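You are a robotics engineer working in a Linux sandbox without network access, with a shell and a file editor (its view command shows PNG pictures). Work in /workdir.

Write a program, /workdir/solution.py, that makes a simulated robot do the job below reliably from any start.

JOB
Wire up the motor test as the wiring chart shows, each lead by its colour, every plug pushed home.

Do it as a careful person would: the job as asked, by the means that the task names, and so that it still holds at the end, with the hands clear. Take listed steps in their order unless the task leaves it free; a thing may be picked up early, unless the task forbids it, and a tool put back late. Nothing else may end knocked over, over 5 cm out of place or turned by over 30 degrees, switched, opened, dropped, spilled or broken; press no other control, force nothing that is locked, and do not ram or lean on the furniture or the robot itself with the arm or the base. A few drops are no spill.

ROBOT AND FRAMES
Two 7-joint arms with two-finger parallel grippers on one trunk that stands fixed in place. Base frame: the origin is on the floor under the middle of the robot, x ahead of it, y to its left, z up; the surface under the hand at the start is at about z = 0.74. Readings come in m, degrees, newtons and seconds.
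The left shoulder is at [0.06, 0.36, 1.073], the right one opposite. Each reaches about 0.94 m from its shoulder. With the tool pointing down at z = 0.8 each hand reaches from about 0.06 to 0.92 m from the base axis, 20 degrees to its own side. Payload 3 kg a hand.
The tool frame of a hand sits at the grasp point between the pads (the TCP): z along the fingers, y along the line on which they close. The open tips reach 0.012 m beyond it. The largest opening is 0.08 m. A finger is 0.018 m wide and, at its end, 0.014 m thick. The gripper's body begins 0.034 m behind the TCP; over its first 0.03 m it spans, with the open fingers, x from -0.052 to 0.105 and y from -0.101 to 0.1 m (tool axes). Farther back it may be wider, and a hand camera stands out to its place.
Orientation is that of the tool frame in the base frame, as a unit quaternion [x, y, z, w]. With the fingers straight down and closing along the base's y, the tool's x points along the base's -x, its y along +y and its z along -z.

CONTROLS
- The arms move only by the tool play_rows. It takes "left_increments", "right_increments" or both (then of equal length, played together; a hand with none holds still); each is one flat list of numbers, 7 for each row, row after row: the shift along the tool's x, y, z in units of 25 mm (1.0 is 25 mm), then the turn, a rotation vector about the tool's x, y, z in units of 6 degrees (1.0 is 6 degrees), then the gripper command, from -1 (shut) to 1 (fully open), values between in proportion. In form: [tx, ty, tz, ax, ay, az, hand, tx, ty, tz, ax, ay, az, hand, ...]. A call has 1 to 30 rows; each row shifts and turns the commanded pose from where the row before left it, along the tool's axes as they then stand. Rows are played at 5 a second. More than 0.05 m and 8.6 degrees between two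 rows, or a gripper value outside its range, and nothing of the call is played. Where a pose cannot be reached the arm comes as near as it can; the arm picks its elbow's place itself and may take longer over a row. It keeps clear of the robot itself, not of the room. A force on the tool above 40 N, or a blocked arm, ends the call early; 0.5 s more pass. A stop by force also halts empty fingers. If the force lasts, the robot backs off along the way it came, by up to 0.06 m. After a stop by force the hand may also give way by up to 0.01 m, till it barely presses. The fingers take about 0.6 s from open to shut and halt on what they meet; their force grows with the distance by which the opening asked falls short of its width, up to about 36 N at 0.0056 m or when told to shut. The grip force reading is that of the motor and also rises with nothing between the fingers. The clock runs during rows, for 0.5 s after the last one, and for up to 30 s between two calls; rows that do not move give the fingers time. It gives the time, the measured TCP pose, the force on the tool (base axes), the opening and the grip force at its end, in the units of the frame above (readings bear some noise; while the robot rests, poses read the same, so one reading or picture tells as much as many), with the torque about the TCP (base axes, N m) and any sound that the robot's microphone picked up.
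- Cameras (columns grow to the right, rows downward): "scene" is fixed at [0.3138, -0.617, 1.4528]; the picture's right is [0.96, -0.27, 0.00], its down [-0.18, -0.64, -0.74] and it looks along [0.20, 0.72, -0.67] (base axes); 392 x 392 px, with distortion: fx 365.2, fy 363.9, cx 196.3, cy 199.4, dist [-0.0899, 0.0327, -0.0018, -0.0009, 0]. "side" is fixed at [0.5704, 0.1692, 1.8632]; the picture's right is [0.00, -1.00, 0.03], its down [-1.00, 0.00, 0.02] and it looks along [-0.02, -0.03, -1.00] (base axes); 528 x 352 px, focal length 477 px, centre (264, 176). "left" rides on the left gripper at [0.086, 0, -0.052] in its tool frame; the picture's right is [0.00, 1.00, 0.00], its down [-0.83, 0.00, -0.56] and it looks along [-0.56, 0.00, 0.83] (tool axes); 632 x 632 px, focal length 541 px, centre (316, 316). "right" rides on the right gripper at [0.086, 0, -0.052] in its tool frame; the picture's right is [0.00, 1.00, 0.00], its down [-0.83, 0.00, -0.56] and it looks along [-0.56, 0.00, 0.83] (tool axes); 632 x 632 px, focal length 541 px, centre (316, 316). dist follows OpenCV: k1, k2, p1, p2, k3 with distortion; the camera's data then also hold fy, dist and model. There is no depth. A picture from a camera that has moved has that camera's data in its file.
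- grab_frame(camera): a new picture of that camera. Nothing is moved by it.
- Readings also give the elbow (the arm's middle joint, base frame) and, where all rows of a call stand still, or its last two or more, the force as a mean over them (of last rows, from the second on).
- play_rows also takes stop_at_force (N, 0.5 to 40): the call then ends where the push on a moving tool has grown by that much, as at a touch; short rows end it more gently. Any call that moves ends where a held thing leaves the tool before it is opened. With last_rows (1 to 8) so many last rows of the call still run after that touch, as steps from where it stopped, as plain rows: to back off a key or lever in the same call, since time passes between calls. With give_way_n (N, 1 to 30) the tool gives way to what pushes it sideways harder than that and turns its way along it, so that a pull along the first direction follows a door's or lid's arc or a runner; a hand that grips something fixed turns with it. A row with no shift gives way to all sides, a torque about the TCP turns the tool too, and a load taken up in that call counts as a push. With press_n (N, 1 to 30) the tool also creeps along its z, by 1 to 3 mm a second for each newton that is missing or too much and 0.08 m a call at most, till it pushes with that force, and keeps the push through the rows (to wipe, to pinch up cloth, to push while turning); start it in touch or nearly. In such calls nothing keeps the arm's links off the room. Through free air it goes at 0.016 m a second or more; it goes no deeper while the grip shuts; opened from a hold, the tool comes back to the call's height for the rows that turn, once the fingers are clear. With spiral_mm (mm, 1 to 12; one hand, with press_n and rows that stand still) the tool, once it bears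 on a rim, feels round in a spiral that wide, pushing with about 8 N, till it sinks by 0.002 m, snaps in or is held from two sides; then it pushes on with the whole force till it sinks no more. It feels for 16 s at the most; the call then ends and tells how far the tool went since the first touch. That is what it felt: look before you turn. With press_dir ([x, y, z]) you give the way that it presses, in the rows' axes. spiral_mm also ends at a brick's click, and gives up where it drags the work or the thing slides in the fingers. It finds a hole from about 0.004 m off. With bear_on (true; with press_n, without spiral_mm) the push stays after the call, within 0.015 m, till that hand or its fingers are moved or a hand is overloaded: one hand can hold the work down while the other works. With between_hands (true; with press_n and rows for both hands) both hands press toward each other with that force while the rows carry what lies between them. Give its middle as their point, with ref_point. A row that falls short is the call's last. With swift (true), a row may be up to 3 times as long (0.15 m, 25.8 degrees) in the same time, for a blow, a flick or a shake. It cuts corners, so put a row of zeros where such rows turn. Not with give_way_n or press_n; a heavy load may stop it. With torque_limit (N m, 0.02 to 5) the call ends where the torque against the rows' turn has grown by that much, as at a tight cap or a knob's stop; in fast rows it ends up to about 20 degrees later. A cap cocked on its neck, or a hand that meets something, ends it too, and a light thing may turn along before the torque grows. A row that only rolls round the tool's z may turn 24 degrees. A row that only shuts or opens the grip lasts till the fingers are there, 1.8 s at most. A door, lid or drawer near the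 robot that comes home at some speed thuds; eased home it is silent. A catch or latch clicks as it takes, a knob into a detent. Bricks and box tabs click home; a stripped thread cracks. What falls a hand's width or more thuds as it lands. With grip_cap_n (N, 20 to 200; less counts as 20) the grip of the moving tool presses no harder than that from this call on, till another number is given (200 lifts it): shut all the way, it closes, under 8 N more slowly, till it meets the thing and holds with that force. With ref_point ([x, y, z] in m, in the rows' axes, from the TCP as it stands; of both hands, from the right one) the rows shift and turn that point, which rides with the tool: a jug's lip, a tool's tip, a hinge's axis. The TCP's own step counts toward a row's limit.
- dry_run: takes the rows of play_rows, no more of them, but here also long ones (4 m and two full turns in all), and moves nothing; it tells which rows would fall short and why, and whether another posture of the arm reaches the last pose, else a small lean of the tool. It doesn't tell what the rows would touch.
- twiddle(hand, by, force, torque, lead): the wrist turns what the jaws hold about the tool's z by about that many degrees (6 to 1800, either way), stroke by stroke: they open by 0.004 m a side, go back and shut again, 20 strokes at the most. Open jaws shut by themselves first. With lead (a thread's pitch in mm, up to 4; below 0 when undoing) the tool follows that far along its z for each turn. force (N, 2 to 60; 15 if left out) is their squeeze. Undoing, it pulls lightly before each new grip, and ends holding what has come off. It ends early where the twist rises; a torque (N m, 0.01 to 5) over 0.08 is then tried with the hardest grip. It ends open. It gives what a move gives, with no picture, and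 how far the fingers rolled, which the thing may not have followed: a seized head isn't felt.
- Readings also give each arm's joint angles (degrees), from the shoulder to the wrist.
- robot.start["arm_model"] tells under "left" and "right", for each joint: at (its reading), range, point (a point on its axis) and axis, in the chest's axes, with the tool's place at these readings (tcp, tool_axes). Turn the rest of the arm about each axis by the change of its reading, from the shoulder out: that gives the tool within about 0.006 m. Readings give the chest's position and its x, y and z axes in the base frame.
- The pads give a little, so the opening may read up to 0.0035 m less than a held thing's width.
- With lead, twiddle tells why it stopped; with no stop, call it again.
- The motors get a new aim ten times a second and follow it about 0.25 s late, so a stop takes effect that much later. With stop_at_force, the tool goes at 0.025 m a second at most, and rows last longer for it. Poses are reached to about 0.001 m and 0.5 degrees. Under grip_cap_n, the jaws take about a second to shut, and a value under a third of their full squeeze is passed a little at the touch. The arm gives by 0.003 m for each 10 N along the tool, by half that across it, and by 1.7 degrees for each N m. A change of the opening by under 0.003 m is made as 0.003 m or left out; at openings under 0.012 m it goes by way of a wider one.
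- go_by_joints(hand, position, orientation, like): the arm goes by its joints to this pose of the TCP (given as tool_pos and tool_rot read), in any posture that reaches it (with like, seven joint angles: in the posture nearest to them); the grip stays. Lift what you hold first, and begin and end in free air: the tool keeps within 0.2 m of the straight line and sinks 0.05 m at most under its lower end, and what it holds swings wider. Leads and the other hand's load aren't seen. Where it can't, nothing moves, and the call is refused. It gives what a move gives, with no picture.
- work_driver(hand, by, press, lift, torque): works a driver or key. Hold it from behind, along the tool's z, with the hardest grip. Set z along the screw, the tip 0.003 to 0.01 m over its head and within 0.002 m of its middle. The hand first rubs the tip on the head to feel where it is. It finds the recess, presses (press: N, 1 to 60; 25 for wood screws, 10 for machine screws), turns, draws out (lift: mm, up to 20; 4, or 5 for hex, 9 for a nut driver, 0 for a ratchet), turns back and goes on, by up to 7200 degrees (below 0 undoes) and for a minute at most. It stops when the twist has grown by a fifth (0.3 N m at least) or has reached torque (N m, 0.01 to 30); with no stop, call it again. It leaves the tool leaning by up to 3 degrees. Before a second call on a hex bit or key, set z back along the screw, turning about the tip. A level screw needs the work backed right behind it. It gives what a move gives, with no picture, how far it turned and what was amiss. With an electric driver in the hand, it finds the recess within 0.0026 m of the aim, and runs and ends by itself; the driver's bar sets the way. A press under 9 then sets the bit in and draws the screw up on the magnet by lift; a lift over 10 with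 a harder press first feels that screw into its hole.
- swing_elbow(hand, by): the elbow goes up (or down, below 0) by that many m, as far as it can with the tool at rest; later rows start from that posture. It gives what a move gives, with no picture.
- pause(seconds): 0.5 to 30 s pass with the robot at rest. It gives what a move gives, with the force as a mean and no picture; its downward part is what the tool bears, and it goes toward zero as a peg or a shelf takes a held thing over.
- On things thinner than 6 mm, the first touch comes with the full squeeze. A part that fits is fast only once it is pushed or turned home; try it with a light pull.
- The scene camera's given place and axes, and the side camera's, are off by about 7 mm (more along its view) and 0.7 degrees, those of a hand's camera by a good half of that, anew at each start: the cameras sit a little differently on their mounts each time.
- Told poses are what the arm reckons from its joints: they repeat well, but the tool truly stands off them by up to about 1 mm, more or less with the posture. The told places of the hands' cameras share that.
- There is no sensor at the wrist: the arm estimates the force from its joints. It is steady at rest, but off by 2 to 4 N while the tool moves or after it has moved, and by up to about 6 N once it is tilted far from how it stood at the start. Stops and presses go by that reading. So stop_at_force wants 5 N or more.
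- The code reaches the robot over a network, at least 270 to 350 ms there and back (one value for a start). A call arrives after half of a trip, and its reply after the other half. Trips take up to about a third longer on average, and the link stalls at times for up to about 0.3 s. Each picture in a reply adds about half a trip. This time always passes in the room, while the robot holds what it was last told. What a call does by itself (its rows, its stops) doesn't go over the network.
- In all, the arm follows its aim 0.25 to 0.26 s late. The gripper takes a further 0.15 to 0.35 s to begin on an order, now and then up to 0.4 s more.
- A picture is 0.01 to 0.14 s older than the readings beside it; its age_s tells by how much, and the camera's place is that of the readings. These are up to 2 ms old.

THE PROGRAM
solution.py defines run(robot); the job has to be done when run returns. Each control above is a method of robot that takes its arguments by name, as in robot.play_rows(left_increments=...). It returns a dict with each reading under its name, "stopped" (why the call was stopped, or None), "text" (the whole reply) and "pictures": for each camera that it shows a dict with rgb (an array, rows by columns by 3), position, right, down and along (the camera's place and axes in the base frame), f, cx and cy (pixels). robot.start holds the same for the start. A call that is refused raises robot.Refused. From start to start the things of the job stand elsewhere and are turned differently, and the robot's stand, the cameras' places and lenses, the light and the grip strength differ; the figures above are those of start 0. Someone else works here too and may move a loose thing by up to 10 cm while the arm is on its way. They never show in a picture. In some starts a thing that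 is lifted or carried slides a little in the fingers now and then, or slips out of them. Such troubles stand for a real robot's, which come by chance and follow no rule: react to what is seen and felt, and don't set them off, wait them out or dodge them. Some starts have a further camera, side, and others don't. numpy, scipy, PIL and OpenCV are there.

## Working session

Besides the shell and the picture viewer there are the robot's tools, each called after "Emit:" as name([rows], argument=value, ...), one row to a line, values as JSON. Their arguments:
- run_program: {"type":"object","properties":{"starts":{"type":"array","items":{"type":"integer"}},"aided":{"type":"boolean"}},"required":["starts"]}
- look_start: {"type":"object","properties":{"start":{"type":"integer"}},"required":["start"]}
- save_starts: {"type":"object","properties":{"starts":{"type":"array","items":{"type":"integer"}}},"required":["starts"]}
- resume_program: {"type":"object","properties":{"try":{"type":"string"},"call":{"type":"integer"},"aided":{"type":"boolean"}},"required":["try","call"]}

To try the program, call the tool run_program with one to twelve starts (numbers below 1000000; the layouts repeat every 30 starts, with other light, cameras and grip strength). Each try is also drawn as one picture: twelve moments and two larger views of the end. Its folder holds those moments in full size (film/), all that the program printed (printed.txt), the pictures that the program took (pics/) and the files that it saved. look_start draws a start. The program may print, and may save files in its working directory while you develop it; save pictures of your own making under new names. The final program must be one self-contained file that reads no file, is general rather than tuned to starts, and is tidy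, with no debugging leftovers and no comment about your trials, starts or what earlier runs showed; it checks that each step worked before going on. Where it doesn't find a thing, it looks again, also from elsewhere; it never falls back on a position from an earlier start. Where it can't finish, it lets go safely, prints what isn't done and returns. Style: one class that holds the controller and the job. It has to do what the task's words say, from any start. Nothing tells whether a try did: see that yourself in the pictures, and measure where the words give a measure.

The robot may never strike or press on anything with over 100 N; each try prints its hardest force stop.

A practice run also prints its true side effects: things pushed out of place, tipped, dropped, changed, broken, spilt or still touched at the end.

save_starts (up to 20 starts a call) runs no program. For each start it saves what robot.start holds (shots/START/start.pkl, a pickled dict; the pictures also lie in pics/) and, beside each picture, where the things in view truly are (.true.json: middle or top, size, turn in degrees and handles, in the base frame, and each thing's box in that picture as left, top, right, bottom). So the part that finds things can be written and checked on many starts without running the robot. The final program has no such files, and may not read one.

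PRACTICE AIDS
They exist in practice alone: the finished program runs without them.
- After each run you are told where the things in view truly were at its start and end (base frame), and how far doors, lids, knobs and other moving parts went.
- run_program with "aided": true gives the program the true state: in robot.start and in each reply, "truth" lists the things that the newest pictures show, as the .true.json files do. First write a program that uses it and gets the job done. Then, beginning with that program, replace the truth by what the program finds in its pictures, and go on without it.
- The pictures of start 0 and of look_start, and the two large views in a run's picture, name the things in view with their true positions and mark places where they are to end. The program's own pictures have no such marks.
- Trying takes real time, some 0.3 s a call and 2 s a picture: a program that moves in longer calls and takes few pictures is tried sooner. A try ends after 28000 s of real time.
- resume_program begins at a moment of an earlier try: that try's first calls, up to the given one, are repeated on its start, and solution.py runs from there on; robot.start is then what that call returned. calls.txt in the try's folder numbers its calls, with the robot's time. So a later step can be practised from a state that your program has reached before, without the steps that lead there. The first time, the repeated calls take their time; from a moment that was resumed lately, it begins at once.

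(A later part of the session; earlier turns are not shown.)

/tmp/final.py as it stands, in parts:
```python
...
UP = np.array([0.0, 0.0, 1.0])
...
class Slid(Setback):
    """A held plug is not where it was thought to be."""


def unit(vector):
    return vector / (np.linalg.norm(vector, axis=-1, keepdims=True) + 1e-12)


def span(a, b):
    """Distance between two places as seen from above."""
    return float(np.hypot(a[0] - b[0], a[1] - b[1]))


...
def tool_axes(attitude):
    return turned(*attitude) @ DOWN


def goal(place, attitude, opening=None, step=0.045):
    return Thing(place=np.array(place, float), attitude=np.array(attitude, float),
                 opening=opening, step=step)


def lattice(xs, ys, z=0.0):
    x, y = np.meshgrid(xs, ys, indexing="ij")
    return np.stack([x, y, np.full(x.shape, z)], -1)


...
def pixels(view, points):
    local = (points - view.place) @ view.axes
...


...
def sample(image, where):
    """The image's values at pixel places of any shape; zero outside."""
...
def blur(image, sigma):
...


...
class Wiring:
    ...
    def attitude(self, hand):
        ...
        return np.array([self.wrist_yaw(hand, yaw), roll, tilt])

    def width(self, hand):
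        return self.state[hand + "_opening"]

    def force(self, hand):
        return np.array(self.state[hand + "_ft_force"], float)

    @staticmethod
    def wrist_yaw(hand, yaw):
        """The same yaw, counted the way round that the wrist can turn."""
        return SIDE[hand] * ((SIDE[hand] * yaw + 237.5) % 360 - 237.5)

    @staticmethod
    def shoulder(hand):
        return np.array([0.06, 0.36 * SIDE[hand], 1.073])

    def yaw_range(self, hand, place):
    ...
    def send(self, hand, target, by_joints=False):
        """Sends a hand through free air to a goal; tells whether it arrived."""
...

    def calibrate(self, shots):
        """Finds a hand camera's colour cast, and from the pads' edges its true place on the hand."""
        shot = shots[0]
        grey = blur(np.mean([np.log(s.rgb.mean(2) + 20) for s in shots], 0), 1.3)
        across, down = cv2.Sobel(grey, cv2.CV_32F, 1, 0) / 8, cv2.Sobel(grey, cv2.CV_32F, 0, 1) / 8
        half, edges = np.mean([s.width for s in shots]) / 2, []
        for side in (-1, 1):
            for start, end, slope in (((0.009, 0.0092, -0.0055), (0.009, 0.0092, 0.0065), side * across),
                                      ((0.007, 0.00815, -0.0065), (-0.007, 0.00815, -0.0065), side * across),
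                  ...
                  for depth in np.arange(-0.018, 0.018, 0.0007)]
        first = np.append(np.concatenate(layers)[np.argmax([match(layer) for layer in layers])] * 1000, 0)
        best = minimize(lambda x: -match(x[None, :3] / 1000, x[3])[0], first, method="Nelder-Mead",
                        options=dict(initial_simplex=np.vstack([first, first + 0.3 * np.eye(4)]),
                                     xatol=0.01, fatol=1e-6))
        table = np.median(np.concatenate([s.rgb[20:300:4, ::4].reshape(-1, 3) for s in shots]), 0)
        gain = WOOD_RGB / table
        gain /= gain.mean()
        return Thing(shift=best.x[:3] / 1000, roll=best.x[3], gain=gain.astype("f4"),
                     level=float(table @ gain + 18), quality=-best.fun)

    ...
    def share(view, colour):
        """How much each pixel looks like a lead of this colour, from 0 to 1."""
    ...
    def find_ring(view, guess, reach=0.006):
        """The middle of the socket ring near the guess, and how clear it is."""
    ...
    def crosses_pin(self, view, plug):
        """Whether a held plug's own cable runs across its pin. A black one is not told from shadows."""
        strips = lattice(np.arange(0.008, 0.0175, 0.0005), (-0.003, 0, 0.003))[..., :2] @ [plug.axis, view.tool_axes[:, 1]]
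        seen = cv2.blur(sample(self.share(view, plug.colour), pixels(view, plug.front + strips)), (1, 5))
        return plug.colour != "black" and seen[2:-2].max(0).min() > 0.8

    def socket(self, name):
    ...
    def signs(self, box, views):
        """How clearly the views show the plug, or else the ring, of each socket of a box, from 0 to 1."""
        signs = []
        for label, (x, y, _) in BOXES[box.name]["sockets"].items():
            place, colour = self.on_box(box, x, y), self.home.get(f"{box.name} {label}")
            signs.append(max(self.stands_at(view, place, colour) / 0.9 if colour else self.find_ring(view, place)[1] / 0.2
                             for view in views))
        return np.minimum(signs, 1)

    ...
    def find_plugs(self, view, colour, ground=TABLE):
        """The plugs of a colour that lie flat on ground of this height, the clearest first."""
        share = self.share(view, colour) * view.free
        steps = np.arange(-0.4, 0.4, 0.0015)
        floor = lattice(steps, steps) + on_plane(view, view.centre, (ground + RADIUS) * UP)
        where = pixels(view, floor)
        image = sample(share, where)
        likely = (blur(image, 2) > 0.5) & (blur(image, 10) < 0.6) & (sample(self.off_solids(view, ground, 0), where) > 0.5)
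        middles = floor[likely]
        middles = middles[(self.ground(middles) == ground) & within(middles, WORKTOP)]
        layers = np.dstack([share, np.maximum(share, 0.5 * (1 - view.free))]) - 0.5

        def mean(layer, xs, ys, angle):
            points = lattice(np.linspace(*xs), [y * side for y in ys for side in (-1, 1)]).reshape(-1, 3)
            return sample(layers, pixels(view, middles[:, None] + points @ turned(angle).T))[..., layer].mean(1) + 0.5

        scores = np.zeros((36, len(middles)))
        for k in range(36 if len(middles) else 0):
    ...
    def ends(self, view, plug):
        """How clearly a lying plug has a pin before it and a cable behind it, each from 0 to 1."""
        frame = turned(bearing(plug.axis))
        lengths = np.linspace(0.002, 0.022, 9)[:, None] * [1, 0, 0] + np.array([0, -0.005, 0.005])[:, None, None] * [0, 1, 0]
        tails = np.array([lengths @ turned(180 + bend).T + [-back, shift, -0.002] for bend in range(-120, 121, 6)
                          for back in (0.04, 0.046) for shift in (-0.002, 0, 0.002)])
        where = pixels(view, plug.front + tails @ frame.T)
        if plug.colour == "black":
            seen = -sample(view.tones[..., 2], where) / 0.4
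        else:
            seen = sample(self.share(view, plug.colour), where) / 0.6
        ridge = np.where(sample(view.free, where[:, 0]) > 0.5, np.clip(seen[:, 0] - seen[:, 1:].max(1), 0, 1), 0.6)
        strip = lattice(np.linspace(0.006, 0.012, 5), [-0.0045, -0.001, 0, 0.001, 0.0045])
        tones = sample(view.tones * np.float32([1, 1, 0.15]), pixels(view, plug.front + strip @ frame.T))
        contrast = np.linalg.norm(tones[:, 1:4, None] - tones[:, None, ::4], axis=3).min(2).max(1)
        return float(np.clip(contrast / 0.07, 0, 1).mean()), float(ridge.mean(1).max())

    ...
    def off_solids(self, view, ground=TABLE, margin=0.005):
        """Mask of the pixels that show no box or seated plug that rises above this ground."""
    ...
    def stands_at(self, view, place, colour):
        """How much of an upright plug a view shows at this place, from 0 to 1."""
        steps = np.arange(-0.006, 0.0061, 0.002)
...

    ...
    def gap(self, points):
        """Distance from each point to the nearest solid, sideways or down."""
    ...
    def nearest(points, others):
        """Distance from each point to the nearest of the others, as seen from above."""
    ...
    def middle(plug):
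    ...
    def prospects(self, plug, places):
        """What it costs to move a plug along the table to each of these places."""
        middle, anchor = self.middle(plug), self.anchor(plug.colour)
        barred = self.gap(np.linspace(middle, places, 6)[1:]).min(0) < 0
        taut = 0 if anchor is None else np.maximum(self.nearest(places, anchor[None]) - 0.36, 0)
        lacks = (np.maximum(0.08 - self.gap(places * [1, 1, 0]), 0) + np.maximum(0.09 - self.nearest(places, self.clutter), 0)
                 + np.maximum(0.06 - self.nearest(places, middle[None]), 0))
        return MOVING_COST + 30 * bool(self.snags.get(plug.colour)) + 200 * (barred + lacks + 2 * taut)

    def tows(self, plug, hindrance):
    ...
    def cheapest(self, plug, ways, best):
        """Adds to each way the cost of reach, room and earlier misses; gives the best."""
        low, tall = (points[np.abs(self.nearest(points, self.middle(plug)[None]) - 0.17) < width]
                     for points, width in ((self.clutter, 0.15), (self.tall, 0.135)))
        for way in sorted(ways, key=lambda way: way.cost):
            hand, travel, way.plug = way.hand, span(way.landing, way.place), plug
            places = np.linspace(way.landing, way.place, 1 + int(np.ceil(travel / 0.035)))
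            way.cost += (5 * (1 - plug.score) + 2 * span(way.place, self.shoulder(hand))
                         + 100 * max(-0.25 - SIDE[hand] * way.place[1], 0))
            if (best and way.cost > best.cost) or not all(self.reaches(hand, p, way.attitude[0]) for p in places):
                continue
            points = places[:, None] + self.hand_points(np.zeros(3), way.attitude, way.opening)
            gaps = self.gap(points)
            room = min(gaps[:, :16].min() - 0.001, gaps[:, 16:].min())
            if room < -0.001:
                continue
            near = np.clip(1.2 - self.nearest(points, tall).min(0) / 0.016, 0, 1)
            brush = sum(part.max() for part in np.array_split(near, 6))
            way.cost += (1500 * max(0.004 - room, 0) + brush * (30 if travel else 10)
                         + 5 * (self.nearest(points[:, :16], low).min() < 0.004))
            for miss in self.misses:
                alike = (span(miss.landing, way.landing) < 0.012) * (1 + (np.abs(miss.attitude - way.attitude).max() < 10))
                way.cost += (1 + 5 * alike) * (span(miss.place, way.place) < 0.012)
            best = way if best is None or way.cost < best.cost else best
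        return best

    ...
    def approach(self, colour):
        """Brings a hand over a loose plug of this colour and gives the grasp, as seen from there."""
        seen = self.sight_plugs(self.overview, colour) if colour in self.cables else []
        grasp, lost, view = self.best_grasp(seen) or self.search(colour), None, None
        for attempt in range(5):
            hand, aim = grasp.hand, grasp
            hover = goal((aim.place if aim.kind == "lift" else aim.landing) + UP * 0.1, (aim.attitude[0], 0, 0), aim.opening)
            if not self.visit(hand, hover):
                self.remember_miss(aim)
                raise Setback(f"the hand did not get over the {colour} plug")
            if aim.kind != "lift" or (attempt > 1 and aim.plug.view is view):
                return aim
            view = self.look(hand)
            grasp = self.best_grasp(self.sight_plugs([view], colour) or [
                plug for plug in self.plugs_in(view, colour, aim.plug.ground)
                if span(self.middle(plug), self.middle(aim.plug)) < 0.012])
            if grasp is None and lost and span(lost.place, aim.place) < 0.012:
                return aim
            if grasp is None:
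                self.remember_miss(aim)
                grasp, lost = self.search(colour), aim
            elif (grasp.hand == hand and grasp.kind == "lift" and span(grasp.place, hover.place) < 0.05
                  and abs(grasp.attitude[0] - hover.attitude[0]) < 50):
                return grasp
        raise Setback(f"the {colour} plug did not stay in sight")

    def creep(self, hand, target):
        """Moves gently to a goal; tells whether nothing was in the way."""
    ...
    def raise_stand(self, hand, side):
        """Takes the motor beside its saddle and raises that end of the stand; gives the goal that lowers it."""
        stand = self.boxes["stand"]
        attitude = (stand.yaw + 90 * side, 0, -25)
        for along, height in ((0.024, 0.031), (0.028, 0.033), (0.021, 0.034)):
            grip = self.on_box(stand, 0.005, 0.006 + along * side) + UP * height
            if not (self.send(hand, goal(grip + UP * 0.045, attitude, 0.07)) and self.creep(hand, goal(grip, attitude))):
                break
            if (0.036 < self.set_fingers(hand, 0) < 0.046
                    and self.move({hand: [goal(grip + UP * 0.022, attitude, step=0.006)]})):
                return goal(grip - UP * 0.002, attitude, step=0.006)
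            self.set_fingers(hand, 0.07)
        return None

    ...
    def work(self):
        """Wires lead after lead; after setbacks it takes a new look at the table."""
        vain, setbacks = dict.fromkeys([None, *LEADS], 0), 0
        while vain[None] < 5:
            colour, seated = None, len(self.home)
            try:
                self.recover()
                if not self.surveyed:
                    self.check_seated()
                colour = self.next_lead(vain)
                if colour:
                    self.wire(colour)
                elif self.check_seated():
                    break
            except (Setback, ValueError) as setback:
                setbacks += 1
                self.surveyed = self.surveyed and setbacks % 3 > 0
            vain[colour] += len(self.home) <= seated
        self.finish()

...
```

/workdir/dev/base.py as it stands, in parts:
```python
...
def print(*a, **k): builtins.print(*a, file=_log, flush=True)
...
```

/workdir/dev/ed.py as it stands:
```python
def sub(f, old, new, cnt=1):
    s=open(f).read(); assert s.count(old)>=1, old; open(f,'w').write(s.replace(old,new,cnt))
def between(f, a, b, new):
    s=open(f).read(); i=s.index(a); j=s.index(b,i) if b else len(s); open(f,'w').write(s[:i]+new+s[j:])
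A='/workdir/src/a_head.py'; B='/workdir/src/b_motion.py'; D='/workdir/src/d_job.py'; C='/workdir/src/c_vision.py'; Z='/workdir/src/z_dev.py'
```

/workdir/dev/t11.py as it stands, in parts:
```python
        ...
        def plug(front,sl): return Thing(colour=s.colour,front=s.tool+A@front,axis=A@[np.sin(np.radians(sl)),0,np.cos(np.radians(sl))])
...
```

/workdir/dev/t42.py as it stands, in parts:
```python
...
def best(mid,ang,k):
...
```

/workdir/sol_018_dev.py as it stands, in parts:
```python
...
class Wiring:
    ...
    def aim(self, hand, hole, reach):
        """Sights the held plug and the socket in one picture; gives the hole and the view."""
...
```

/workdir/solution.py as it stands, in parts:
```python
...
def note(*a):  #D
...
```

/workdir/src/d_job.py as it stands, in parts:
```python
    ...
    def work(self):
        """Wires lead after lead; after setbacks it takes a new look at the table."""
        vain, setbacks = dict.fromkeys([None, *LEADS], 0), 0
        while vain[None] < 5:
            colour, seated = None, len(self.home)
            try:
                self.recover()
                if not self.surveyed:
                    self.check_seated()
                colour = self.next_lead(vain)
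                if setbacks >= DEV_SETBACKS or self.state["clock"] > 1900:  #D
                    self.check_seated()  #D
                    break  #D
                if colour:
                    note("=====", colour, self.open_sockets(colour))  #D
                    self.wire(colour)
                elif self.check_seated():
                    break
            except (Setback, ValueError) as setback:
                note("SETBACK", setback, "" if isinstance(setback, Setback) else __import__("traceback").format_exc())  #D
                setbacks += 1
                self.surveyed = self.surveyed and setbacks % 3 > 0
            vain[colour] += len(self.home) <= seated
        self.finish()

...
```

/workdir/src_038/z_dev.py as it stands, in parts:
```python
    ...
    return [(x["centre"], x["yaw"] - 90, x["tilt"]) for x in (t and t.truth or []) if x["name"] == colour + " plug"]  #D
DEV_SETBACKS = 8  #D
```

```bash
cd /workdir/dev; python3 - <<'E'
from ed import *
sub(B,'''    def force(self, hand):
        return np.array(self.state[hand + "_ft_force"], float)

''','''    def force(self, hand):  #D
        return np.array(self.state[hand + "_ft_force"], float)  #D
''')
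sub(C,'''    def calibrate(self, shots):''','''    @staticmethod
    def calibrate(shots):''')
sub(C,'''        return Thing(shift=best.x[:3] / 1000, roll=best.x[3], gain=gain.astype("f4"),
                     level=float(table @ gain + 18), quality=-best.fun)''','''        return Thing(shift=best.x[:3] / 1000, roll=best.x[3], gain=gain.astype("f4"), level=float(table @ gain + 18))''')
sub(C,'''        strips = lattice(np.arange(0.008, 0.0175, 0.0005), (-0.003, 0, 0.003))[..., :2] @ [plug.axis, view.tool_axes[:, 1]]
        seen = cv2.blur(sample(self.share(view, plug.colour), pixels(view, plug.front + strips)), (1, 5))
''','''        strips = lattice(np.arange(0.008, 0.0175, 0.0005), (-0.003, 0, 0.003))[..., :2]
        where = pixels(view, plug.front + strips @ [plug.axis, view.tool_axes[:, 1]])
        seen = cv2.blur(sample(self.share(view, plug.colour), where), (1, 5))
''')
sub(C,'''            signs.append(max(self.stands_at(view, place, colour) / 0.9 if colour else self.find_ring(view, place)[1] / 0.2
                             for view in views))
''','''            if colour:
                signs.append(max(self.stands_at(view, place, colour) for view in views) / 0.9)
            else:
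                signs.append(max(self.find_ring(view, place)[1] for view in views) / 0.2)
''')
sub(C,'''        image = sample(share, where)
        likely = (blur(image, 2) > 0.5) & (blur(image, 10) < 0.6) & (sample(self.off_solids(view, ground, 0), where) > 0.5)
        middles = floor[likely]
''','''        image, shown = sample(share, where), sample(self.off_solids(view, ground, 0), where) > 0.5
        middles = floor[shown & (blur(image, 2) > 0.5) & (blur(image, 10) < 0.6)]
''')
sub(C,'''        lengths = np.linspace(0.002, 0.022, 9)[:, None] * [1, 0, 0] + np.array([0, -0.005, 0.005])[:, None, None] * [0, 1, 0]
        tails = np.array([lengths @ turned''','''        lines = lattice(np.linspace(0.002, 0.022, 9), (0, -0.005, 0.005)).swapaxes(0, 1)
        tails = np.array([lines @ turned''')
sub(D,'''        lacks = (np.maximum(0.08 - self.gap(places * [1, 1, 0]), 0) + np.maximum(0.09 - self.nearest(places, self.clutter), 0)
                 + np.maximum(0.06 - self.nearest(places, middle[None]), 0))
''','''        lacks = (np.maximum(0.08 - self.gap(places * [1, 1, 0]), 0)
                 + np.maximum(0.09 - self.nearest(places, self.clutter), 0)
                 + np.maximum(0.06 - self.nearest(places, middle[None]), 0))
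''')
sub(D,'''                alike = (span(miss.landing, way.landing) < 0.012) * (1 + (np.abs(miss.attitude - way.attitude).max() < 10))
''','''                turned_alike = np.abs(miss.attitude - way.attitude).max() < 10
                alike = (span(miss.landing, way.landing) < 0.012) * (1 + turned_alike)
''')
sub(D,'''            hover = goal((aim.place if aim.kind == "lift" else aim.landing) + UP * 0.1, (aim.attitude[0], 0, 0), aim.opening)
''','''            below = aim.place if aim.kind == "lift" else aim.landing
            hover = goal(below + UP * 0.1, (aim.attitude[0], 0, 0), aim.opening)
''')
sub(D,'''            if not (self.send(hand, goal(grip + UP * 0.045, attitude, 0.07)) and self.creep(hand, goal(grip, attitude))):
''','''            above = goal(grip + UP * 0.045, attitude, 0.07)
            if not (self.send(hand, above) and self.creep(hand, goal(grip, attitude))):
''')
sub(A,'''    """A held plug is not where it was thought to be."""

''','''    """A held plug is not where it was thought to be."""


# A picture that shows nothing of use can also upset the arithmetic.
TROUBLES = (Setback, ValueError, LookupError, cv2.error)

''')
sub(D,'''            except (Setback, ValueError) as setback:
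                note("SETBACK"''','''            except TROUBLES as setback:
                print(f"Setback: {setback}.")
                note("SETBACK"''')
sub(D,'''            except (Setback, ValueError) as setback:
                print(f"While''','''            except TROUBLES as setback:
                print(f"While''')
E
cd ..; python3 build.py final; cp solution.py /tmp/final.py; python3 build.py dev; awk 'length>120{print FNR": "length": "$0}' /tmp/final.py; sed -n 75,100p /tmp/final.py; grep -n -B3 -A6 "def width" /tmp/final.py; cat dev/mem.py | head -30
```

```text
1746 lines
1832 lines
    "voltmeter": dict(METER, paint="brown"),
    "stand": dict(top=0.773, paint="grey", body=(-0.054, 0.064, -0.121, 0.121), marks=[],
                  humps=[(0.825, (-0.02, 0.031, -0.06, 0.045))],
                  sockets={"A": (0.03, 0.095, "brass"), "B": (0.03, -0.095, "brass"),
                           "C": (-0.03, 0.095, "brass"), "D": (-0.03, -0.095, "brass")}),
}
GROUNDS = sorted({TABLE, *(box["top"] for box in BOXES.values())})
BACK_ROW = ["supply NEG", "supply POS", "switch IN", "switch OUT", "ammeter NEG", "ammeter POS"]


class Setback(Exception):
    """A step did not work."""


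class Slid(Setback):
    """A held plug is not where it was thought to be."""


# A picture that shows nothing of use can also upset the arithmetic.
TROUBLES = (Setback, ValueError, LookupError, cv2.error)


def unit(vector):
    return vector / (np.linalg.norm(vector, axis=-1, keepdims=True) + 1e-12)


207-        yaw, roll, tilt = Rotation.from_matrix(self.axes(hand) @ DOWN).as_euler("ZXY", degrees=True)
208-        return np.array([self.wrist_yaw(hand, yaw), roll, tilt])
209-
210:    def width(self, hand):
211-        return self.state[hand + "_opening"]
212-
213-    @staticmethod
214-    def wrist_yaw(hand, yaw):
215-        """The same yaw, counted the way round that the wrist can turn."""
216-        return SIDE[hand] * ((SIDE[hand] * yaw + 237.5) % 360 - 237.5)
import sys,resource,time,os
import numpy as np
import sol
print('base',rss())
run,upto=sys.argv[1],int(sys.argv[2])
import pickle
class T(sol.Tape):
    def __init__(s):
        s.f=open('/workdir/runs/'+run+'/tape.pkl','rb'); s.n=0; s.clock=0; s.truth=None; s.Refused=KeyError; sol._TAPE[0]=s; s.start=s.nxt('start')
    def nxt(s,name):
        n0,kw,p=pickle.load(s.f)
        if n0!=name or s.n>upto: raise SystemExit('diverged/end at %d'%s.n)
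        if isinstance(p,str): raise KeyError(p)
        s.clock=p.get('clock',s.clock)
        return dict(p,pictures={k:dict(q,rgb=sol.cv2.imdecode(q['rgb'],1)) for k,q in p.get('pictures',{}).items()})
    def __getattr__(s,name):
        def call(**kw):
            s.n+=1; return s.nxt(name)
        return call
peak=[0]
def wrap(name):
    f=getattr(sol.Wiring,name)
    def g(*a,**k):
        t=time.process_time(); r=f(*a,**k); p=resource.getrusage(0).ru_maxrss/1024
        tot[name]=tot.get(name,0)+time.process_time()-t
        if p>peak[0]+8: print(name,'n',sol._TAPE[0].n,'rss %.0f peak %.0f'%(rss(),p),file=sys.stderr); peak[0]=p
        return r
    setattr(sol.Wiring,name,g)
tot={}
```

```bash
cd /workdir; sed -i 's/DEV_SETBACKS = 8/DEV_SETBACKS = 14/' src/z_dev.py; sed -i 's/self.state\["clock"\] > 1900/self.state["clock"] > 2300/' src/d_job.py; python3 build.py dev; cd dev; (time python3 mem.py 038_start5 700 > /tmp/o.txt 2>/tmp/e.txt) 2>&1 | grep real; tail -5 /tmp/e.txt; grep -E "Setback|SETBACK|All plugs|Not done|diverged" /tmp/o.txt | cut -c1-200; pkill -f mem.log; rm -rf ../src_041; cp -r ../src ../src_041
```

```text
1832 lines
real	0m0.568s
                          ~~~~~~~~~~~~~~^^^^^^^^^^^^^^^^^^^^^^^^^^^^^^^^^^^^^^
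  File "/workdir/dev/mem.py", line 25, in g
    t=time.process_time(); r=f(*a,**k); p=resource.getrusage(0).ru_maxrss/1024
                             ~^^^^^^^^
TypeError: Wiring.calibrate() takes 1 positional argument but 2 were given
```

```bash
cd /workdir/dev; sed -i "s/'calibrate',//; s/\"calibrate\",//; s/calibrate //" mem.py; sed -n 30,40p mem.py | cut -c1-250; (time python3 mem.py 038_start5 700 > /tmp/o.txt 2>/tmp/e.txt) 2>&1 | grep real; tail -5 /tmp/e.txt; grep -E "Setback|SETBACK|All plugs|Not done|diverged" /tmp/o.txt | cut -c1-200
```

```text
tot={}
for n in 'develop match_box map_table read_chart find_plugs find_held easiest free_spot occupied cable_over'.split(): wrap(n)
try: sol.Wiring(T()).work()
finally: print({k:round(v,1) for k,v in tot.items()},'cpu',time.process_time(),'rss',rss(),file=sys.stderr)
real	0m50.084s
occupied n 12 rss 190 peak 217
read_chart n 15 rss 229 peak 229
find_held n 26 rss 236 peak 267
cable_over n 39 rss 235 peak 280
{'develop': 2.1, 'match_box': 7.7, 'occupied': 0.9, 'map_table': 1.4, 'read_chart': 0.2, 'find_plugs': 10.0, 'easiest': 6.3, 'free_spot': 0.2, 'find_held': 17.3, 'cable_over': 0.2} cpu 50.826758793 rss 207.79296875
Setback: the purple plug could not be lifted where it lay.
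130  294 SETBACK the purple plug could not be lifted where it lay 
All plugs are home as the chart shows.
```

Emit:
run_program(starts=[62,64,70,71,75,76,77,78,79,80,81,82], aided=false)

```text
start 62: the program ran to its end; ended at 1100 s after 515 calls; force stops 0; side effects: none; picture: runs/041_start62/film.png
truly, at the start (base frame, m): red lead middle [0.844, 0.317, 0.743]; red plug middle [0.725, 0.366, 0.746], turned -116.0 degrees; red plug middle [0.708, 0.33, 0.746], turned -115.0 degrees; yellow lead middle [0.661, -0.34, 0.743]; yellow plug middle [0.531, -0.376, 0.746], turned -64.0 degrees; yellow plug middle [0.549, -0.412, 0.746], turned -67.0 degrees; blue lead middle [0.614, 0.292, 0.742]; blue plug middle [0.485, 0.327, 0.746], turned -97.0 degrees; blue plug middle [0.48, 0.287, 0.746], turned -97.0 degrees; black lead middle [0.587, -0.191, 0.742]; black plug middle [0.484, -0.105, 0.746], turned -121.0 degrees; black plug middle [0.463, -0.14, 0.746], turned -121.0 degrees; green lead middle [0.755, 0.297, 0.743]; green plug middle [0.62, 0.295, 0.746], turned -82.0 degrees; green plug middle [0.628, 0.256, 0.746], turned -78.0 degrees; purple lead middle [0.721, -0.309, 0.745]
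truly, at the end (base frame, m): red lead middle [0.669, 0.119, 0.829]; red plug middle [0.737, 0.138, 0.821], turned 93.0 degrees; red plug middle [0.745, 0.044, 0.801], turned 179.0 degrees; yellow lead middle [0.67, -0.08, 0.832]; yellow plug middle [0.749, -0.136, 0.801], turned -87.0 degrees; yellow plug middle [0.745, -0.004, 0.801], turned 107.0 degrees; blue lead middle [0.629, -0.051, 0.817]; blue plug middle [0.646, 0.012, 0.783], turned 161.0 degrees; blue plug middle [0.741, -0.08, 0.801], turned -33.0 degrees; black lead middle [0.616, 0.19, 0.808]; black plug middle [0.729, 0.208, 0.821], turned 101.0 degrees; black plug middle [0.65, 0.202, 0.783], turned 121.0 degrees; green lead middle [0.516, -0.045, 0.785]; green plug middle [0.586, 0.014, 0.783], turned 101.0 degrees; green plug middle [0.568, -0.112, 0.801], turned -115.0 degrees; purple lead middle [0.545, 0.091, 0.795]
All plugs are home as the chart shows.

start 64: the program ran to its end; ended at 1216 s after 566 calls; force stops 0; side effects: none; picture: runs/041_start64/film.png
truly, at the start (base frame, m): red lead middle [0.596, 0.24, 0.742]; red plug middle [0.48, 0.307, 0.746], turned -111.0 degrees; red plug middle [0.465, 0.269, 0.746], turned -112.0 degrees; yellow lead middle [0.641, -0.294, 0.742]; yellow plug middle [0.512, -0.246, 0.746], turned -85.0 degrees; yellow plug middle [0.516, -0.286, 0.746], turned -85.0 degrees; blue lead middle [0.643, 0.436, 0.743]; blue plug middle [0.542, 0.524, 0.746], turned -124.0 degrees; blue plug middle [0.521, 0.49, 0.746], turned -118.0 degrees; black lead middle [0.602, -0.121, 0.742]; black plug middle [0.467, -0.147, 0.746], turned -58.0 degrees; black plug middle [0.489, -0.182, 0.746], turned -58.0 degrees; green lead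 middle [0.674, 0.421, 0.744]; green plug middle [0.544, 0.389, 0.746], turned -68.0 degrees; green plug middle [0.558, 0.353, 0.746], turned -63.0 degrees; purple lead middle [0.786, -0.224, 0.742]
truly, at the end (base frame, m): red lead middle [0.677, 0.181, 0.844]; red plug middle [0.723, 0.184, 0.821], turned 116.0 degrees; red plug middle [0.733, 0.091, 0.801], turned -41.0 degrees; yellow lead middle [0.657, -0.035, 0.822]; yellow plug middle [0.735, 0.043, 0.801], turned -80.0 degrees; yellow plug middle [0.734, -0.09, 0.801], turned 81.0 degrees; blue lead middle [0.633, 0.014, 0.813]; blue plug middle [0.74, -0.034, 0.801], turned 131.0 degrees; blue plug middle [0.643, 0.06, 0.783], turned -23.0 degrees; black lead middle [0.626, 0.224, 0.819]; black plug middle [0.643, 0.25, 0.783], turned -29.0 degrees; black plug middle [0.729, 0.254, 0.821], turned -142.0 degrees; green lead middle [0.507, -0.002, 0.792]; green plug middle [0.564, -0.08, 0.801], turned 78.0 degrees; green plug middle [0.583, 0.06, 0.783], turned 98.0 degrees; purple lead middle [0.528, 0.112, 0.799]
All plugs are home as the chart shows.

start 70: the program ran to its end; ended at 1082 s after 521 calls; force stops 0; side effects: none; picture: runs/041_start70/film.png
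truly, at the start (base frame, m): red lead middle [0.73, 0.308, 0.742]; red plug middle [0.599, 0.334, 0.746], turned -93.0 degrees; red plug middle [0.597, 0.294, 0.746], turned -93.0 degrees; yellow lead middle [0.829, -0.447, 0.742]; yellow plug middle [0.7, -0.407, 0.746], turned -99.0 degrees; yellow plug middle [0.694, -0.446, 0.746], turned -99.0 degrees; blue lead middle [0.647, 0.399, 0.742]; blue plug middle [0.513, 0.394, 0.746], turned -80.0 degrees; blue plug middle [0.521, 0.355, 0.746], turned -80.0 degrees; black lead middle [0.575, -0.232, 0.742]; black plug middle [0.474, -0.144, 0.746], turned -100.0 degrees; black plug middle [0.468, -0.183, 0.746], turned -100.0 degrees; green lead middle [0.832, 0.294, 0.743]; green plug middle [0.703, 0.259, 0.746], turned -67.0 degrees; green plug middle [0.718, 0.222, 0.746], turned -66.0 degrees; purple lead middle [0.734, -0.374, 0.742]
truly, at the end (base frame, m): red lead middle [0.651, 0.032, 0.831]; red plug middle [0.721, 0.082, 0.821], turned 89.0 degrees; red plug middle [0.745, -0.006, 0.801], turned -144.0 degrees; yellow lead middle [0.684, -0.095, 0.824]; yellow plug middle [0.751, -0.186, 0.801], turned 91.0 degrees; yellow plug middle [0.745, -0.054, 0.801], turned 105.0 degrees; blue lead middle [0.644, -0.074, 0.814]; blue plug middle [0.751, -0.13, 0.801], turned -84.0 degrees; blue plug middle [0.64, -0.058, 0.783], turned 166.0 degrees; black lead middle [0.697, 0.187, 0.793]; black plug middle [0.721, 0.152, 0.821], turned 64.0 degrees; black plug middle [0.636, 0.132, 0.783], turned 4.0 degrees; green lead middle [0.504, -0.108, 0.788]; green plug middle [0.58, -0.059, 0.783], turned 115.0 degrees; green plug middle [0.55, -0.187, 0.801], turned -97.0 degrees; purple lead middle [0.575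, -0.003, 0.796]
All plugs are home as the chart shows.

start 71: the program ran to its end; ended at 1029 s after 487 calls; force stops 0; side effects: none; picture: runs/041_start71/film.png
truly, at the start (base frame, m): red lead middle [0.737, 0.268, 0.744]; red plug middle [0.595, 0.28, 0.746], turned -92.0 degrees; red plug middle [0.618, 0.226, 0.746], turned -80.0 degrees; yellow lead middle [0.591, -0.41, 0.743]; yellow plug middle [0.461, -0.384, 0.746], turned -92.0 degrees; yellow plug middle [0.46, -0.425, 0.746], turned -92.0 degrees; blue lead middle [0.705, 0.283, 0.744]; blue plug middle [0.601, 0.366, 0.746], turned -123.0 degrees; blue plug middle [0.58, 0.331, 0.746], turned -120.0 degrees; black lead middle [0.748, -0.352, 0.742]; black plug middle [0.63, -0.289, 0.746], turned -110.0 degrees; black plug middle [0.616, -0.327, 0.746], turned -110.0 degrees; green lead middle [0.719, 0.193, 0.742]; green plug middle [0.586, 0.192, 0.746], turned -85.0 degrees; green plug middle [0.589, 0.153, 0.746], turned -80.0 degrees; purple lead middle [0.676, -0.447, 0.742]
truly, at the end (base frame, m): red lead middle [0.679, 0.028, 0.803]; red plug middle [0.711, -0.052, 0.801], turned 110.0 degrees; red plug middle [0.724, 0.026, 0.821], turned -99.0 degrees; yellow lead middle [0.641, -0.158, 0.821]; yellow plug middle [0.725, -0.227, 0.801], turned 86.0 degrees; yellow plug middle [0.712, -0.1, 0.801], turned 96.0 degrees; blue lead middle [0.614, -0.181, 0.83]; blue plug middle [0.728, -0.171, 0.801], turned -70.0 degrees; blue plug middle [0.633, -0.093, 0.783], turned 165.0 degrees; black lead middle [0.613, 0.108, 0.823]; black plug middle [0.721, 0.096, 0.821], turned -138.0 degrees; black plug middle [0.629, 0.097, 0.783], turned 16.0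 degrees; green lead middle [0.558, -0.187, 0.81]; green plug middle [0.571, -0.232, 0.801], turned 85.0 degrees; green plug middle [0.573, -0.094, 0.783], turned 113.0 degrees; purple lead middle [0.526, -0.035, 0.792]
Setback: the yellow plug could not be lifted where it lay.
All plugs are home as the chart shows.

start 75: the program ran to its end; ended at 1019 s after 506 calls; force stops 0; side effects: none; picture: runs/041_start75/film.png
truly, at the start (base frame, m): red lead middle [0.65, 0.215, 0.742]; red plug middle [0.524, 0.245, 0.746], turned -105.0 degrees; red plug middle [0.514, 0.206, 0.746], turned -105.0 degrees; yellow lead middle [0.647, -0.447, 0.744]; yellow plug middle [0.52, -0.489, 0.746], turned -63.0 degrees; yellow plug middle [0.537, -0.524, 0.746], turned -62.0 degrees; blue lead middle [0.661, 0.382, 0.742]; blue plug middle [0.524, 0.388, 0.746], turned -66.0 degrees; blue plug middle [0.541, 0.351, 0.746], turned -66.0 degrees; black lead middle [0.595, -0.385, 0.742]; black plug middle [0.489, -0.303, 0.746], turned -119.0 degrees; black plug middle [0.47, -0.338, 0.746], turned -119.0 degrees; green lead middle [0.738, 0.16, 0.742]; green plug middle [0.607, 0.187, 0.746], turned -93.0 degrees; green plug middle [0.605, 0.146, 0.746], turned -93.0 degrees; purple lead middle [0.735, -0.427, 0.744]
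truly, at the end (base frame, m): red lead middle [0.693, -0.053, 0.8]; red plug middle [0.745, -0.056, 0.801], turned 40.0 degrees; red plug middle [0.729, 0.022, 0.821], turned 96.0 degrees; yellow lead middle [0.668, -0.178, 0.817]; yellow plug middle [0.743, -0.242, 0.801], turned -77.0 degrees; blue lead middle [0.653, -0.172, 0.807]; blue plug middle [0.734, -0.187, 0.801], turned 59.0 degrees; blue plug middle [0.642, -0.105, 0.783], turned 172.0 degrees; black lead middle [0.657, 0.147, 0.802]; black plug middle [0.73, 0.092, 0.821], turned -111.0 degrees; black plug middle [0.648, 0.085, 0.783], turned 27.0 degrees; green lead middle [0.503, -0.162, 0.789]; green plug middle [0.582, -0.103, 0.783], turned -13.0 degrees; green plug middle [0.565, -0.244, 0.801], turned -90.0 degrees; purple lead middle [0.577, -0.024, 0.805]; purple plug middle [0.568, -0.188, 0.801], turned 99.0 degrees
Not done: the plug in stand C may not be home.

start 76: the program ran to its end; ended at 1175 s after 573 calls; force stops 0; side effects: none; picture: runs/041_start76/film.png
truly, at the start (base frame, m): red lead middle [0.506, 0.246, 0.742]; red plug middle [0.373, 0.237, 0.746], turned -78.0 degrees; red plug middle [0.381, 0.198, 0.746], turned -78.0 degrees; yellow lead middle [0.561, -0.414, 0.742]; yellow plug middle [0.433, -0.455, 0.746], turned -63.0 degrees; yellow plug middle [0.451, -0.491, 0.746], turned -63.0 degrees; blue lead middle [0.696, 0.274, 0.742]; blue plug middle [0.588, 0.354, 0.746], turned -118.0 degrees; blue plug middle [0.57, 0.318, 0.746], turned -118.0 degrees; black lead middle [0.527, -0.298, 0.743]; black plug middle [0.39, -0.293, 0.746], turned -71.0 degrees; black plug middle [0.403, -0.332, 0.746], turned -72.0 degrees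; green lead middle [0.676, 0.156, 0.742]; green plug middle [0.56, 0.21, 0.746], turned -119.0 degrees; green plug middle [0.54, 0.175, 0.746], turned -119.0 degrees; purple lead middle [0.609, -0.326, 0.742]
truly, at the end (base frame, m): red lead middle [0.617, -0.01, 0.819]; red plug middle [0.638, 0.025, 0.821], turned 94.0 degrees; red plug middle [0.645, -0.056, 0.801], turned -10.0 degrees; yellow lead middle [0.639, -0.178, 0.807]; yellow plug middle [0.63, -0.227, 0.801], turned 82.0 degrees; yellow plug middle [0.645, -0.104, 0.801], turned 153.0 degrees; blue lead middle [0.533, -0.128, 0.81]; blue plug middle [0.638, -0.172, 0.801], turned 173.0 degrees; blue plug middle [0.542, -0.084, 0.783], turned 175.0 degrees; black lead middle [0.544, 0.094, 0.804]; black plug middle [0.642, 0.095, 0.821], turned -57.0 degrees; black plug middle [0.541, 0.106, 0.783], turned -9.0 degrees; green lead middle [0.424, -0.117, 0.796]; green plug middle [0.482, -0.084, 0.783], turned 143.0 degrees; green plug middle [0.42, -0.225, 0.801], turned -97.0 degrees; purple lead middle [0.439, -0.023, 0.798]
All plugs are home as the chart shows.

start 77: the program ran to its end; ended at 1079 s after 521 calls; force stops 0; side effects: none; picture: runs/041_start77/film.png
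truly, at the start (base frame, m): red lead middle [0.543, 0.415, 0.742]; red plug middle [0.417, 0.462, 0.746], turned -102.0 degrees; red plug middle [0.409, 0.422, 0.746], turned -102.0 degrees; yellow lead middle [0.53, -0.323, 0.742]; yellow plug middle [0.418, -0.249, 0.746], turned -115.0 degrees; yellow plug middle [0.401, -0.285, 0.746], turned -115.0 degrees; blue lead middle [0.459, 0.382, 0.746]; blue plug middle [0.375, 0.372, 0.746], turned -125.0 degrees; blue plug middle [0.352, 0.339, 0.746], turned -125.0 degrees; black lead middle [0.467, -0.138, 0.743]; black plug middle [0.352, -0.081, 0.746], turned -59.0 degrees; black plug middle [0.373, -0.115, 0.746], turned -59.0 degrees; green lead middle [0.604, 0.347, 0.742]; green plug middle [0.473, 0.375, 0.746], turned -93.0 degrees; green plug middle [0.47, 0.335, 0.746], turned -93.0 degrees; purple lead middle [0.564, -0.257, 0.742]
truly, at the end (base frame, m): red lead middle [0.604, 0.16, 0.827]; red plug middle [0.619, 0.185, 0.821], turned 97.0 degrees; red plug middle [0.665, 0.1, 0.801], turned -79.0 degrees; yellow lead middle [0.581, -0.004, 0.805]; yellow plug middle [0.635, -0.085, 0.801], turned 89.0 degrees; blue lead middle [0.573, 0.047, 0.796]; blue plug middle [0.635, -0.029, 0.801], turned -100.0 degrees; blue plug middle [0.521, 0.047, 0.783], turned 161.0 degrees; black lead middle [0.536, 0.274, 0.796]; black plug middle [0.527, 0.237, 0.783], turned 122.0 degrees; black plug middle [0.618, 0.255, 0.821], turned -98.0 degrees; green lead middle [0.466, -0.02, 0.799]; green plug middle [0.441, -0.088, 0.801], turned 96.0 degrees; green plug middle [0.461, 0.049, 0.783], turned 105.0 degrees; purple lead middle [0.44, 0.085, 0.812]; purple plug middle [0.468, 0.239, 0.783], turned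 -120.0 degrees
Setback: an arm did not get where it was sent.
All plugs are home as the chart shows.

start 78: the program ran to its end; ended at 1115 s after 523 calls; force stops 0; side effects: none; picture: runs/041_start78/film.png
truly, at the start (base frame, m): red lead middle [0.551, 0.368, 0.742]; red plug middle [0.43, 0.311, 0.746], turned -56.0 degrees; red plug middle [0.452, 0.278, 0.746], turned -56.0 degrees; yellow lead middle [0.609, -0.359, 0.742]; yellow plug middle [0.472, -0.358, 0.746], turned -68.0 degrees; yellow plug middle [0.487, -0.395, 0.746], turned -68.0 degrees; blue lead middle [0.593, 0.464, 0.742]; blue plug middle [0.456, 0.459, 0.746], turned -69.0 degrees; blue plug middle [0.471, 0.421, 0.746], turned -69.0 degrees; black lead middle [0.569, -0.288, 0.742]; black plug middle [0.453, -0.22, 0.746], turned -112.0 degrees; black plug middle [0.438, -0.257, 0.746], turned -112.0 degrees; green lead middle [0.571, 0.159, 0.742]; green plug middle [0.449, 0.216, 0.746], turned -106.0 degrees; green plug middle [0.438, 0.177, 0.746], turned -106.0 degrees; purple lead middle [0.698, -0.298, 0.743]
truly, at the end (base frame, m): red lead middle [0.618, 0.058, 0.836]; red plug middle [0.695, 0.044, 0.801], turned -57.0 degrees; red plug middle [0.684, 0.12, 0.821], turned 104.0 degrees; yellow lead middle [0.628, -0.03, 0.818]; yellow plug middle [0.671, -0.134, 0.801], turned 87.0 degrees; yellow plug middle [0.695, -0.004, 0.801], turned -124.0 degrees; blue lead middle [0.602, -0.041, 0.789]; blue plug middle [0.578, -0.001, 0.783], turned 157.0 degrees; blue plug middle [0.669, -0.078, 0.801], turned -68.0 degrees; black lead middle [0.601, 0.217, 0.795]; black plug middle [0.682, 0.19, 0.821], turned 89.0 degrees; black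 plug middle [0.601, 0.188, 0.783], turned 110.0 degrees; green lead middle [0.509, -0.065, 0.802]; green plug middle [0.488, -0.024, 0.749], turned 15.0 degrees; green plug middle [0.476, -0.137, 0.801], turned 71.0 degrees; purple lead middle [0.485, 0.036, 0.795]
All plugs are home as the chart shows.

start 79: the program ran to its end; ended at 980 s after 470 calls; force stops 0; side effects: none; picture: runs/041_start79/film.png
truly, at the start (base frame, m): red lead middle [0.571, 0.439, 0.742]; red plug middle [0.443, 0.397, 0.746], turned -63.0 degrees; red plug middle [0.461, 0.361, 0.746], turned -63.0 degrees; yellow lead middle [0.622, -0.304, 0.742]; yellow plug middle [0.488, -0.287, 0.746], turned -89.0 degrees; yellow plug middle [0.489, -0.327, 0.746], turned -89.0 degrees; blue lead middle [0.575, 0.56, 0.742]; blue plug middle [0.442, 0.541, 0.746], turned -73.0 degrees; blue plug middle [0.454, 0.502, 0.746], turned -73.0 degrees; black lead middle [0.757, -0.112, 0.742]; black plug middle [0.622, -0.094, 0.746], turned -82.0 degrees; black plug middle [0.628, -0.134, 0.746], turned -82.0 degrees; green lead middle [0.741, 0.412, 0.742]; green plug middle [0.607, 0.416, 0.746], turned -83.0 degrees; green plug middle [0.612, 0.376, 0.746], turned -83.0 degrees; purple lead middle [0.642, -0.164, 0.742]
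truly, at the end (base frame, m): red lead middle [0.618, 0.178, 0.804]; red plug middle [0.684, 0.236, 0.821], turned 101.0 degrees; red plug middle [0.684, 0.154, 0.801], turned -91.0 degrees; yellow lead middle [0.642, 0.058, 0.807]; yellow plug middle [0.701, -0.024, 0.801], turned 84.0 degrees; yellow plug middle [0.686, 0.106, 0.801], turned -79.0 degrees; blue lead middle [0.614, 0.069, 0.792]; blue plug middle [0.583, 0.104, 0.783], turned 162.0 degrees; blue plug middle [0.7, 0.032, 0.801], turned -95.0 degrees; black lead middle [0.625, 0.26, 0.824]; black plug middle [0.684, 0.306, 0.821], turned -5.0 degrees; black plug middle [0.599, 0.293, 0.783], turned 121.0 degrees; green lead middle [0.453, 0.049, 0.785]; green plug middle [0.523, 0.109, 0.783], turned 111.0 degrees; green plug middle [0.483, -0.024, 0.801], turned -96.0 degrees; purple lead middle [0.491, 0.141, 0.8]
All plugs are home as the chart shows.

start 80: the program ran to its end; ended at 1044 s after 498 calls; force stops 0; side effects: none; picture: runs/041_start80/film.png
truly, at the start (base frame, m): red lead middle [0.699, 0.45, 0.742]; red plug middle [0.569, 0.481, 0.746], turned -95.0 degrees; red plug middle [0.565, 0.441, 0.746], turned -95.0 degrees; yellow lead middle [0.635, -0.182, 0.742]; yellow plug middle [0.498, -0.181, 0.746], turned -65.0 degrees; yellow plug middle [0.515, -0.217, 0.746], turned -65.0 degrees; blue lead middle [0.598, 0.39, 0.742]; blue plug middle [0.468, 0.422, 0.746], turned -95.0 degrees; blue plug middle [0.464, 0.382, 0.746], turned -95.0 degrees; black lead middle [0.751, -0.129, 0.743]; black plug middle [0.622, -0.091, 0.746], turned -98.0 degrees; black plug middle [0.617, -0.131, 0.746], turned -98.0 degrees; green lead middle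 [0.803, 0.397, 0.742]; green plug middle [0.672, 0.424, 0.746], turned -96.0 degrees; green plug middle [0.67, 0.384, 0.746], turned -93.0 degrees; purple lead middle [0.625, -0.128, 0.742]
truly, at the end (base frame, m): red lead middle [0.704, 0.154, 0.801]; red plug middle [0.754, 0.146, 0.801], turned -43.0 degrees; red plug middle [0.734, 0.239, 0.821], turned 86.0 degrees; yellow lead middle [0.697, 0.002, 0.807]; yellow plug middle [0.753, 0.098, 0.801], turned 91.0 degrees; yellow plug middle [0.739, -0.031, 0.801], turned -100.0 degrees; blue lead middle [0.66, 0.051, 0.815]; blue plug middle [0.738, 0.025, 0.801], turned 47.0 degrees; blue plug middle [0.649, 0.107, 0.783], turned 169.0 degrees; black lead middle [0.617, 0.29, 0.823]; black plug middle [0.74, 0.309, 0.821], turned 55.0 degrees; black plug middle [0.652, 0.297, 0.783], turned 125.0 degrees; green lead middle [0.519, 0.042, 0.784]; green plug middle [0.589, 0.108, 0.783], turned 116.0 degrees; green plug middle [0.567, -0.035, 0.801], turned -152.0 degrees; purple lead middle [0.566, 0.139, 0.804]
Setback: the black plug could not be lifted where it lay.
All plugs are home as the chart shows.

start 81: the program ran to its end; ended at 1309 s after 605 calls; force stops 0; side effects: none; picture: runs/041_start81/film.png
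truly, at the start (base frame, m): red lead middle [0.503, 0.193, 0.761]; red plug middle [0.422, 0.274, 0.746], turned -126.0 degrees; red plug middle [0.398, 0.242, 0.746], turned -126.0 degrees; yellow lead middle [0.677, -0.365, 0.742]; yellow plug middle [0.543, -0.356, 0.746], turned -85.0 degrees; yellow plug middle [0.547, -0.396, 0.746], turned -85.0 degrees; blue lead middle [0.646, 0.419, 0.742]; blue plug middle [0.513, 0.438, 0.746], turned -90.0 degrees; blue plug middle [0.513, 0.398, 0.746], turned -90.0 degrees; black lead middle [0.519, -0.168, 0.744]; black plug middle [0.402, -0.099, 0.746], turned -89.0 degrees; black plug middle [0.403, -0.139, 0.746], turned -89.0 degrees; green lead middle [0.702, 0.314, 0.742]; green plug middle [0.568, 0.326, 0.746], turned -87.0 degrees; green plug middle [0.57, 0.286, 0.746], turned -87.0 degrees; purple lead middle [0.53, -0.2, 0.742]
truly, at the end (base frame, m): red lead middle [0.657, 0.09, 0.828]; red plug middle [0.685, 0.13, 0.821], turned -153.0 degrees; red plug middle [0.692, 0.043, 0.801], turned -71.0 degrees; yellow lead middle [0.633, -0.046, 0.823]; yellow plug middle [0.688, -0.005, 0.801], turned -99.0 degrees; blue lead middle [0.644, -0.048, 0.796]; blue plug middle [0.698, -0.077, 0.801], turned -100.0 degrees; blue plug middle [0.604, 0.02, 0.783], turned 175.0 degrees; black lead middle [0.594, 0.214, 0.81]; black plug middle [0.588, 0.209, 0.783], turned 99.0 degrees; black plug middle [0.685, 0.2, 0.821], turned -101.0 degrees; green lead middle [0.483, -0.047, 0.787]; green plug middle [0.544, 0.015, 0.783], turned 115.0 degrees; green plug middle [0.53, -0.131, 0.801], turned -119.0 degrees; purple lead middle [0.497, 0.086, 0.797]; purple plug middle [0.529, 0.204, 0.783], turned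 -104.0 degrees
Setback: the green plug could not be lifted where it lay.
All plugs are home as the chart shows.

start 82: the program ran to its end; ended at 1224 s after 567 calls; force stops 0; side effects: none; picture: runs/041_start82/film.png
truly, at the start (base frame, m): red lead middle [0.553, 0.321, 0.742]; red plug middle [0.432, 0.379, 0.746], turned -107.0 degrees; red plug middle [0.42, 0.34, 0.746], turned -107.0 degrees; yellow lead middle [0.768, -0.337, 0.742]; yellow plug middle [0.644, -0.285, 0.746], turned -104.0 degrees; yellow plug middle [0.634, -0.324, 0.746], turned -104.0 degrees; blue lead middle [0.672, 0.52, 0.742]; blue plug middle [0.557, 0.59, 0.746], turned -113.0 degrees; blue plug middle [0.541, 0.553, 0.746], turned -113.0 degrees; black lead middle [0.75, -0.094, 0.743]; black plug middle [0.615, -0.1, 0.746], turned -78.0 degrees; black plug middle [0.624, -0.141, 0.746], turned -81.0 degrees; green lead middle [0.79, 0.438, 0.742]; green plug middle [0.658, 0.413, 0.746], turned -71.0 degrees; green plug middle [0.672, 0.375, 0.746], turned -71.0 degrees; purple lead middle [0.657, -0.14, 0.742]
truly, at the end (base frame, m): red lead middle [0.645, 0.216, 0.838]; red plug middle [0.691, 0.236, 0.821], turned -165.0 degrees; yellow lead middle [0.692, 0.029, 0.799]; yellow plug middle [0.685, -0.035, 0.801], turned 89.0 degrees; yellow plug middle [0.699, 0.094, 0.801], turned 111.0 degrees; blue lead middle [0.608, 0.018, 0.793]; blue plug middle [0.685, 0.021, 0.801], turned -67.0 degrees; blue plug middle [0.586, 0.112, 0.783], turned 170.0 degrees; black lead middle [0.658, 0.234, 0.824]; black plug middle [0.604, 0.301, 0.783], turned -41.0 degrees; black plug middle [0.694, 0.306, 0.821], turned -76.0 degrees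; green lead middle [0.455, 0.039, 0.786]; green plug middle [0.526, 0.118, 0.783], turned 100.0 degrees; green plug middle [0.477, -0.022, 0.801], turned -81.0 degrees; purple lead middle [0.505, 0.147, 0.804]; purple plug middle [0.544, 0.307, 0.783], turned 0.0 degrees
Setback: the blue plug could not be lifted where it lay.
All plugs are home as the chart shows.
```

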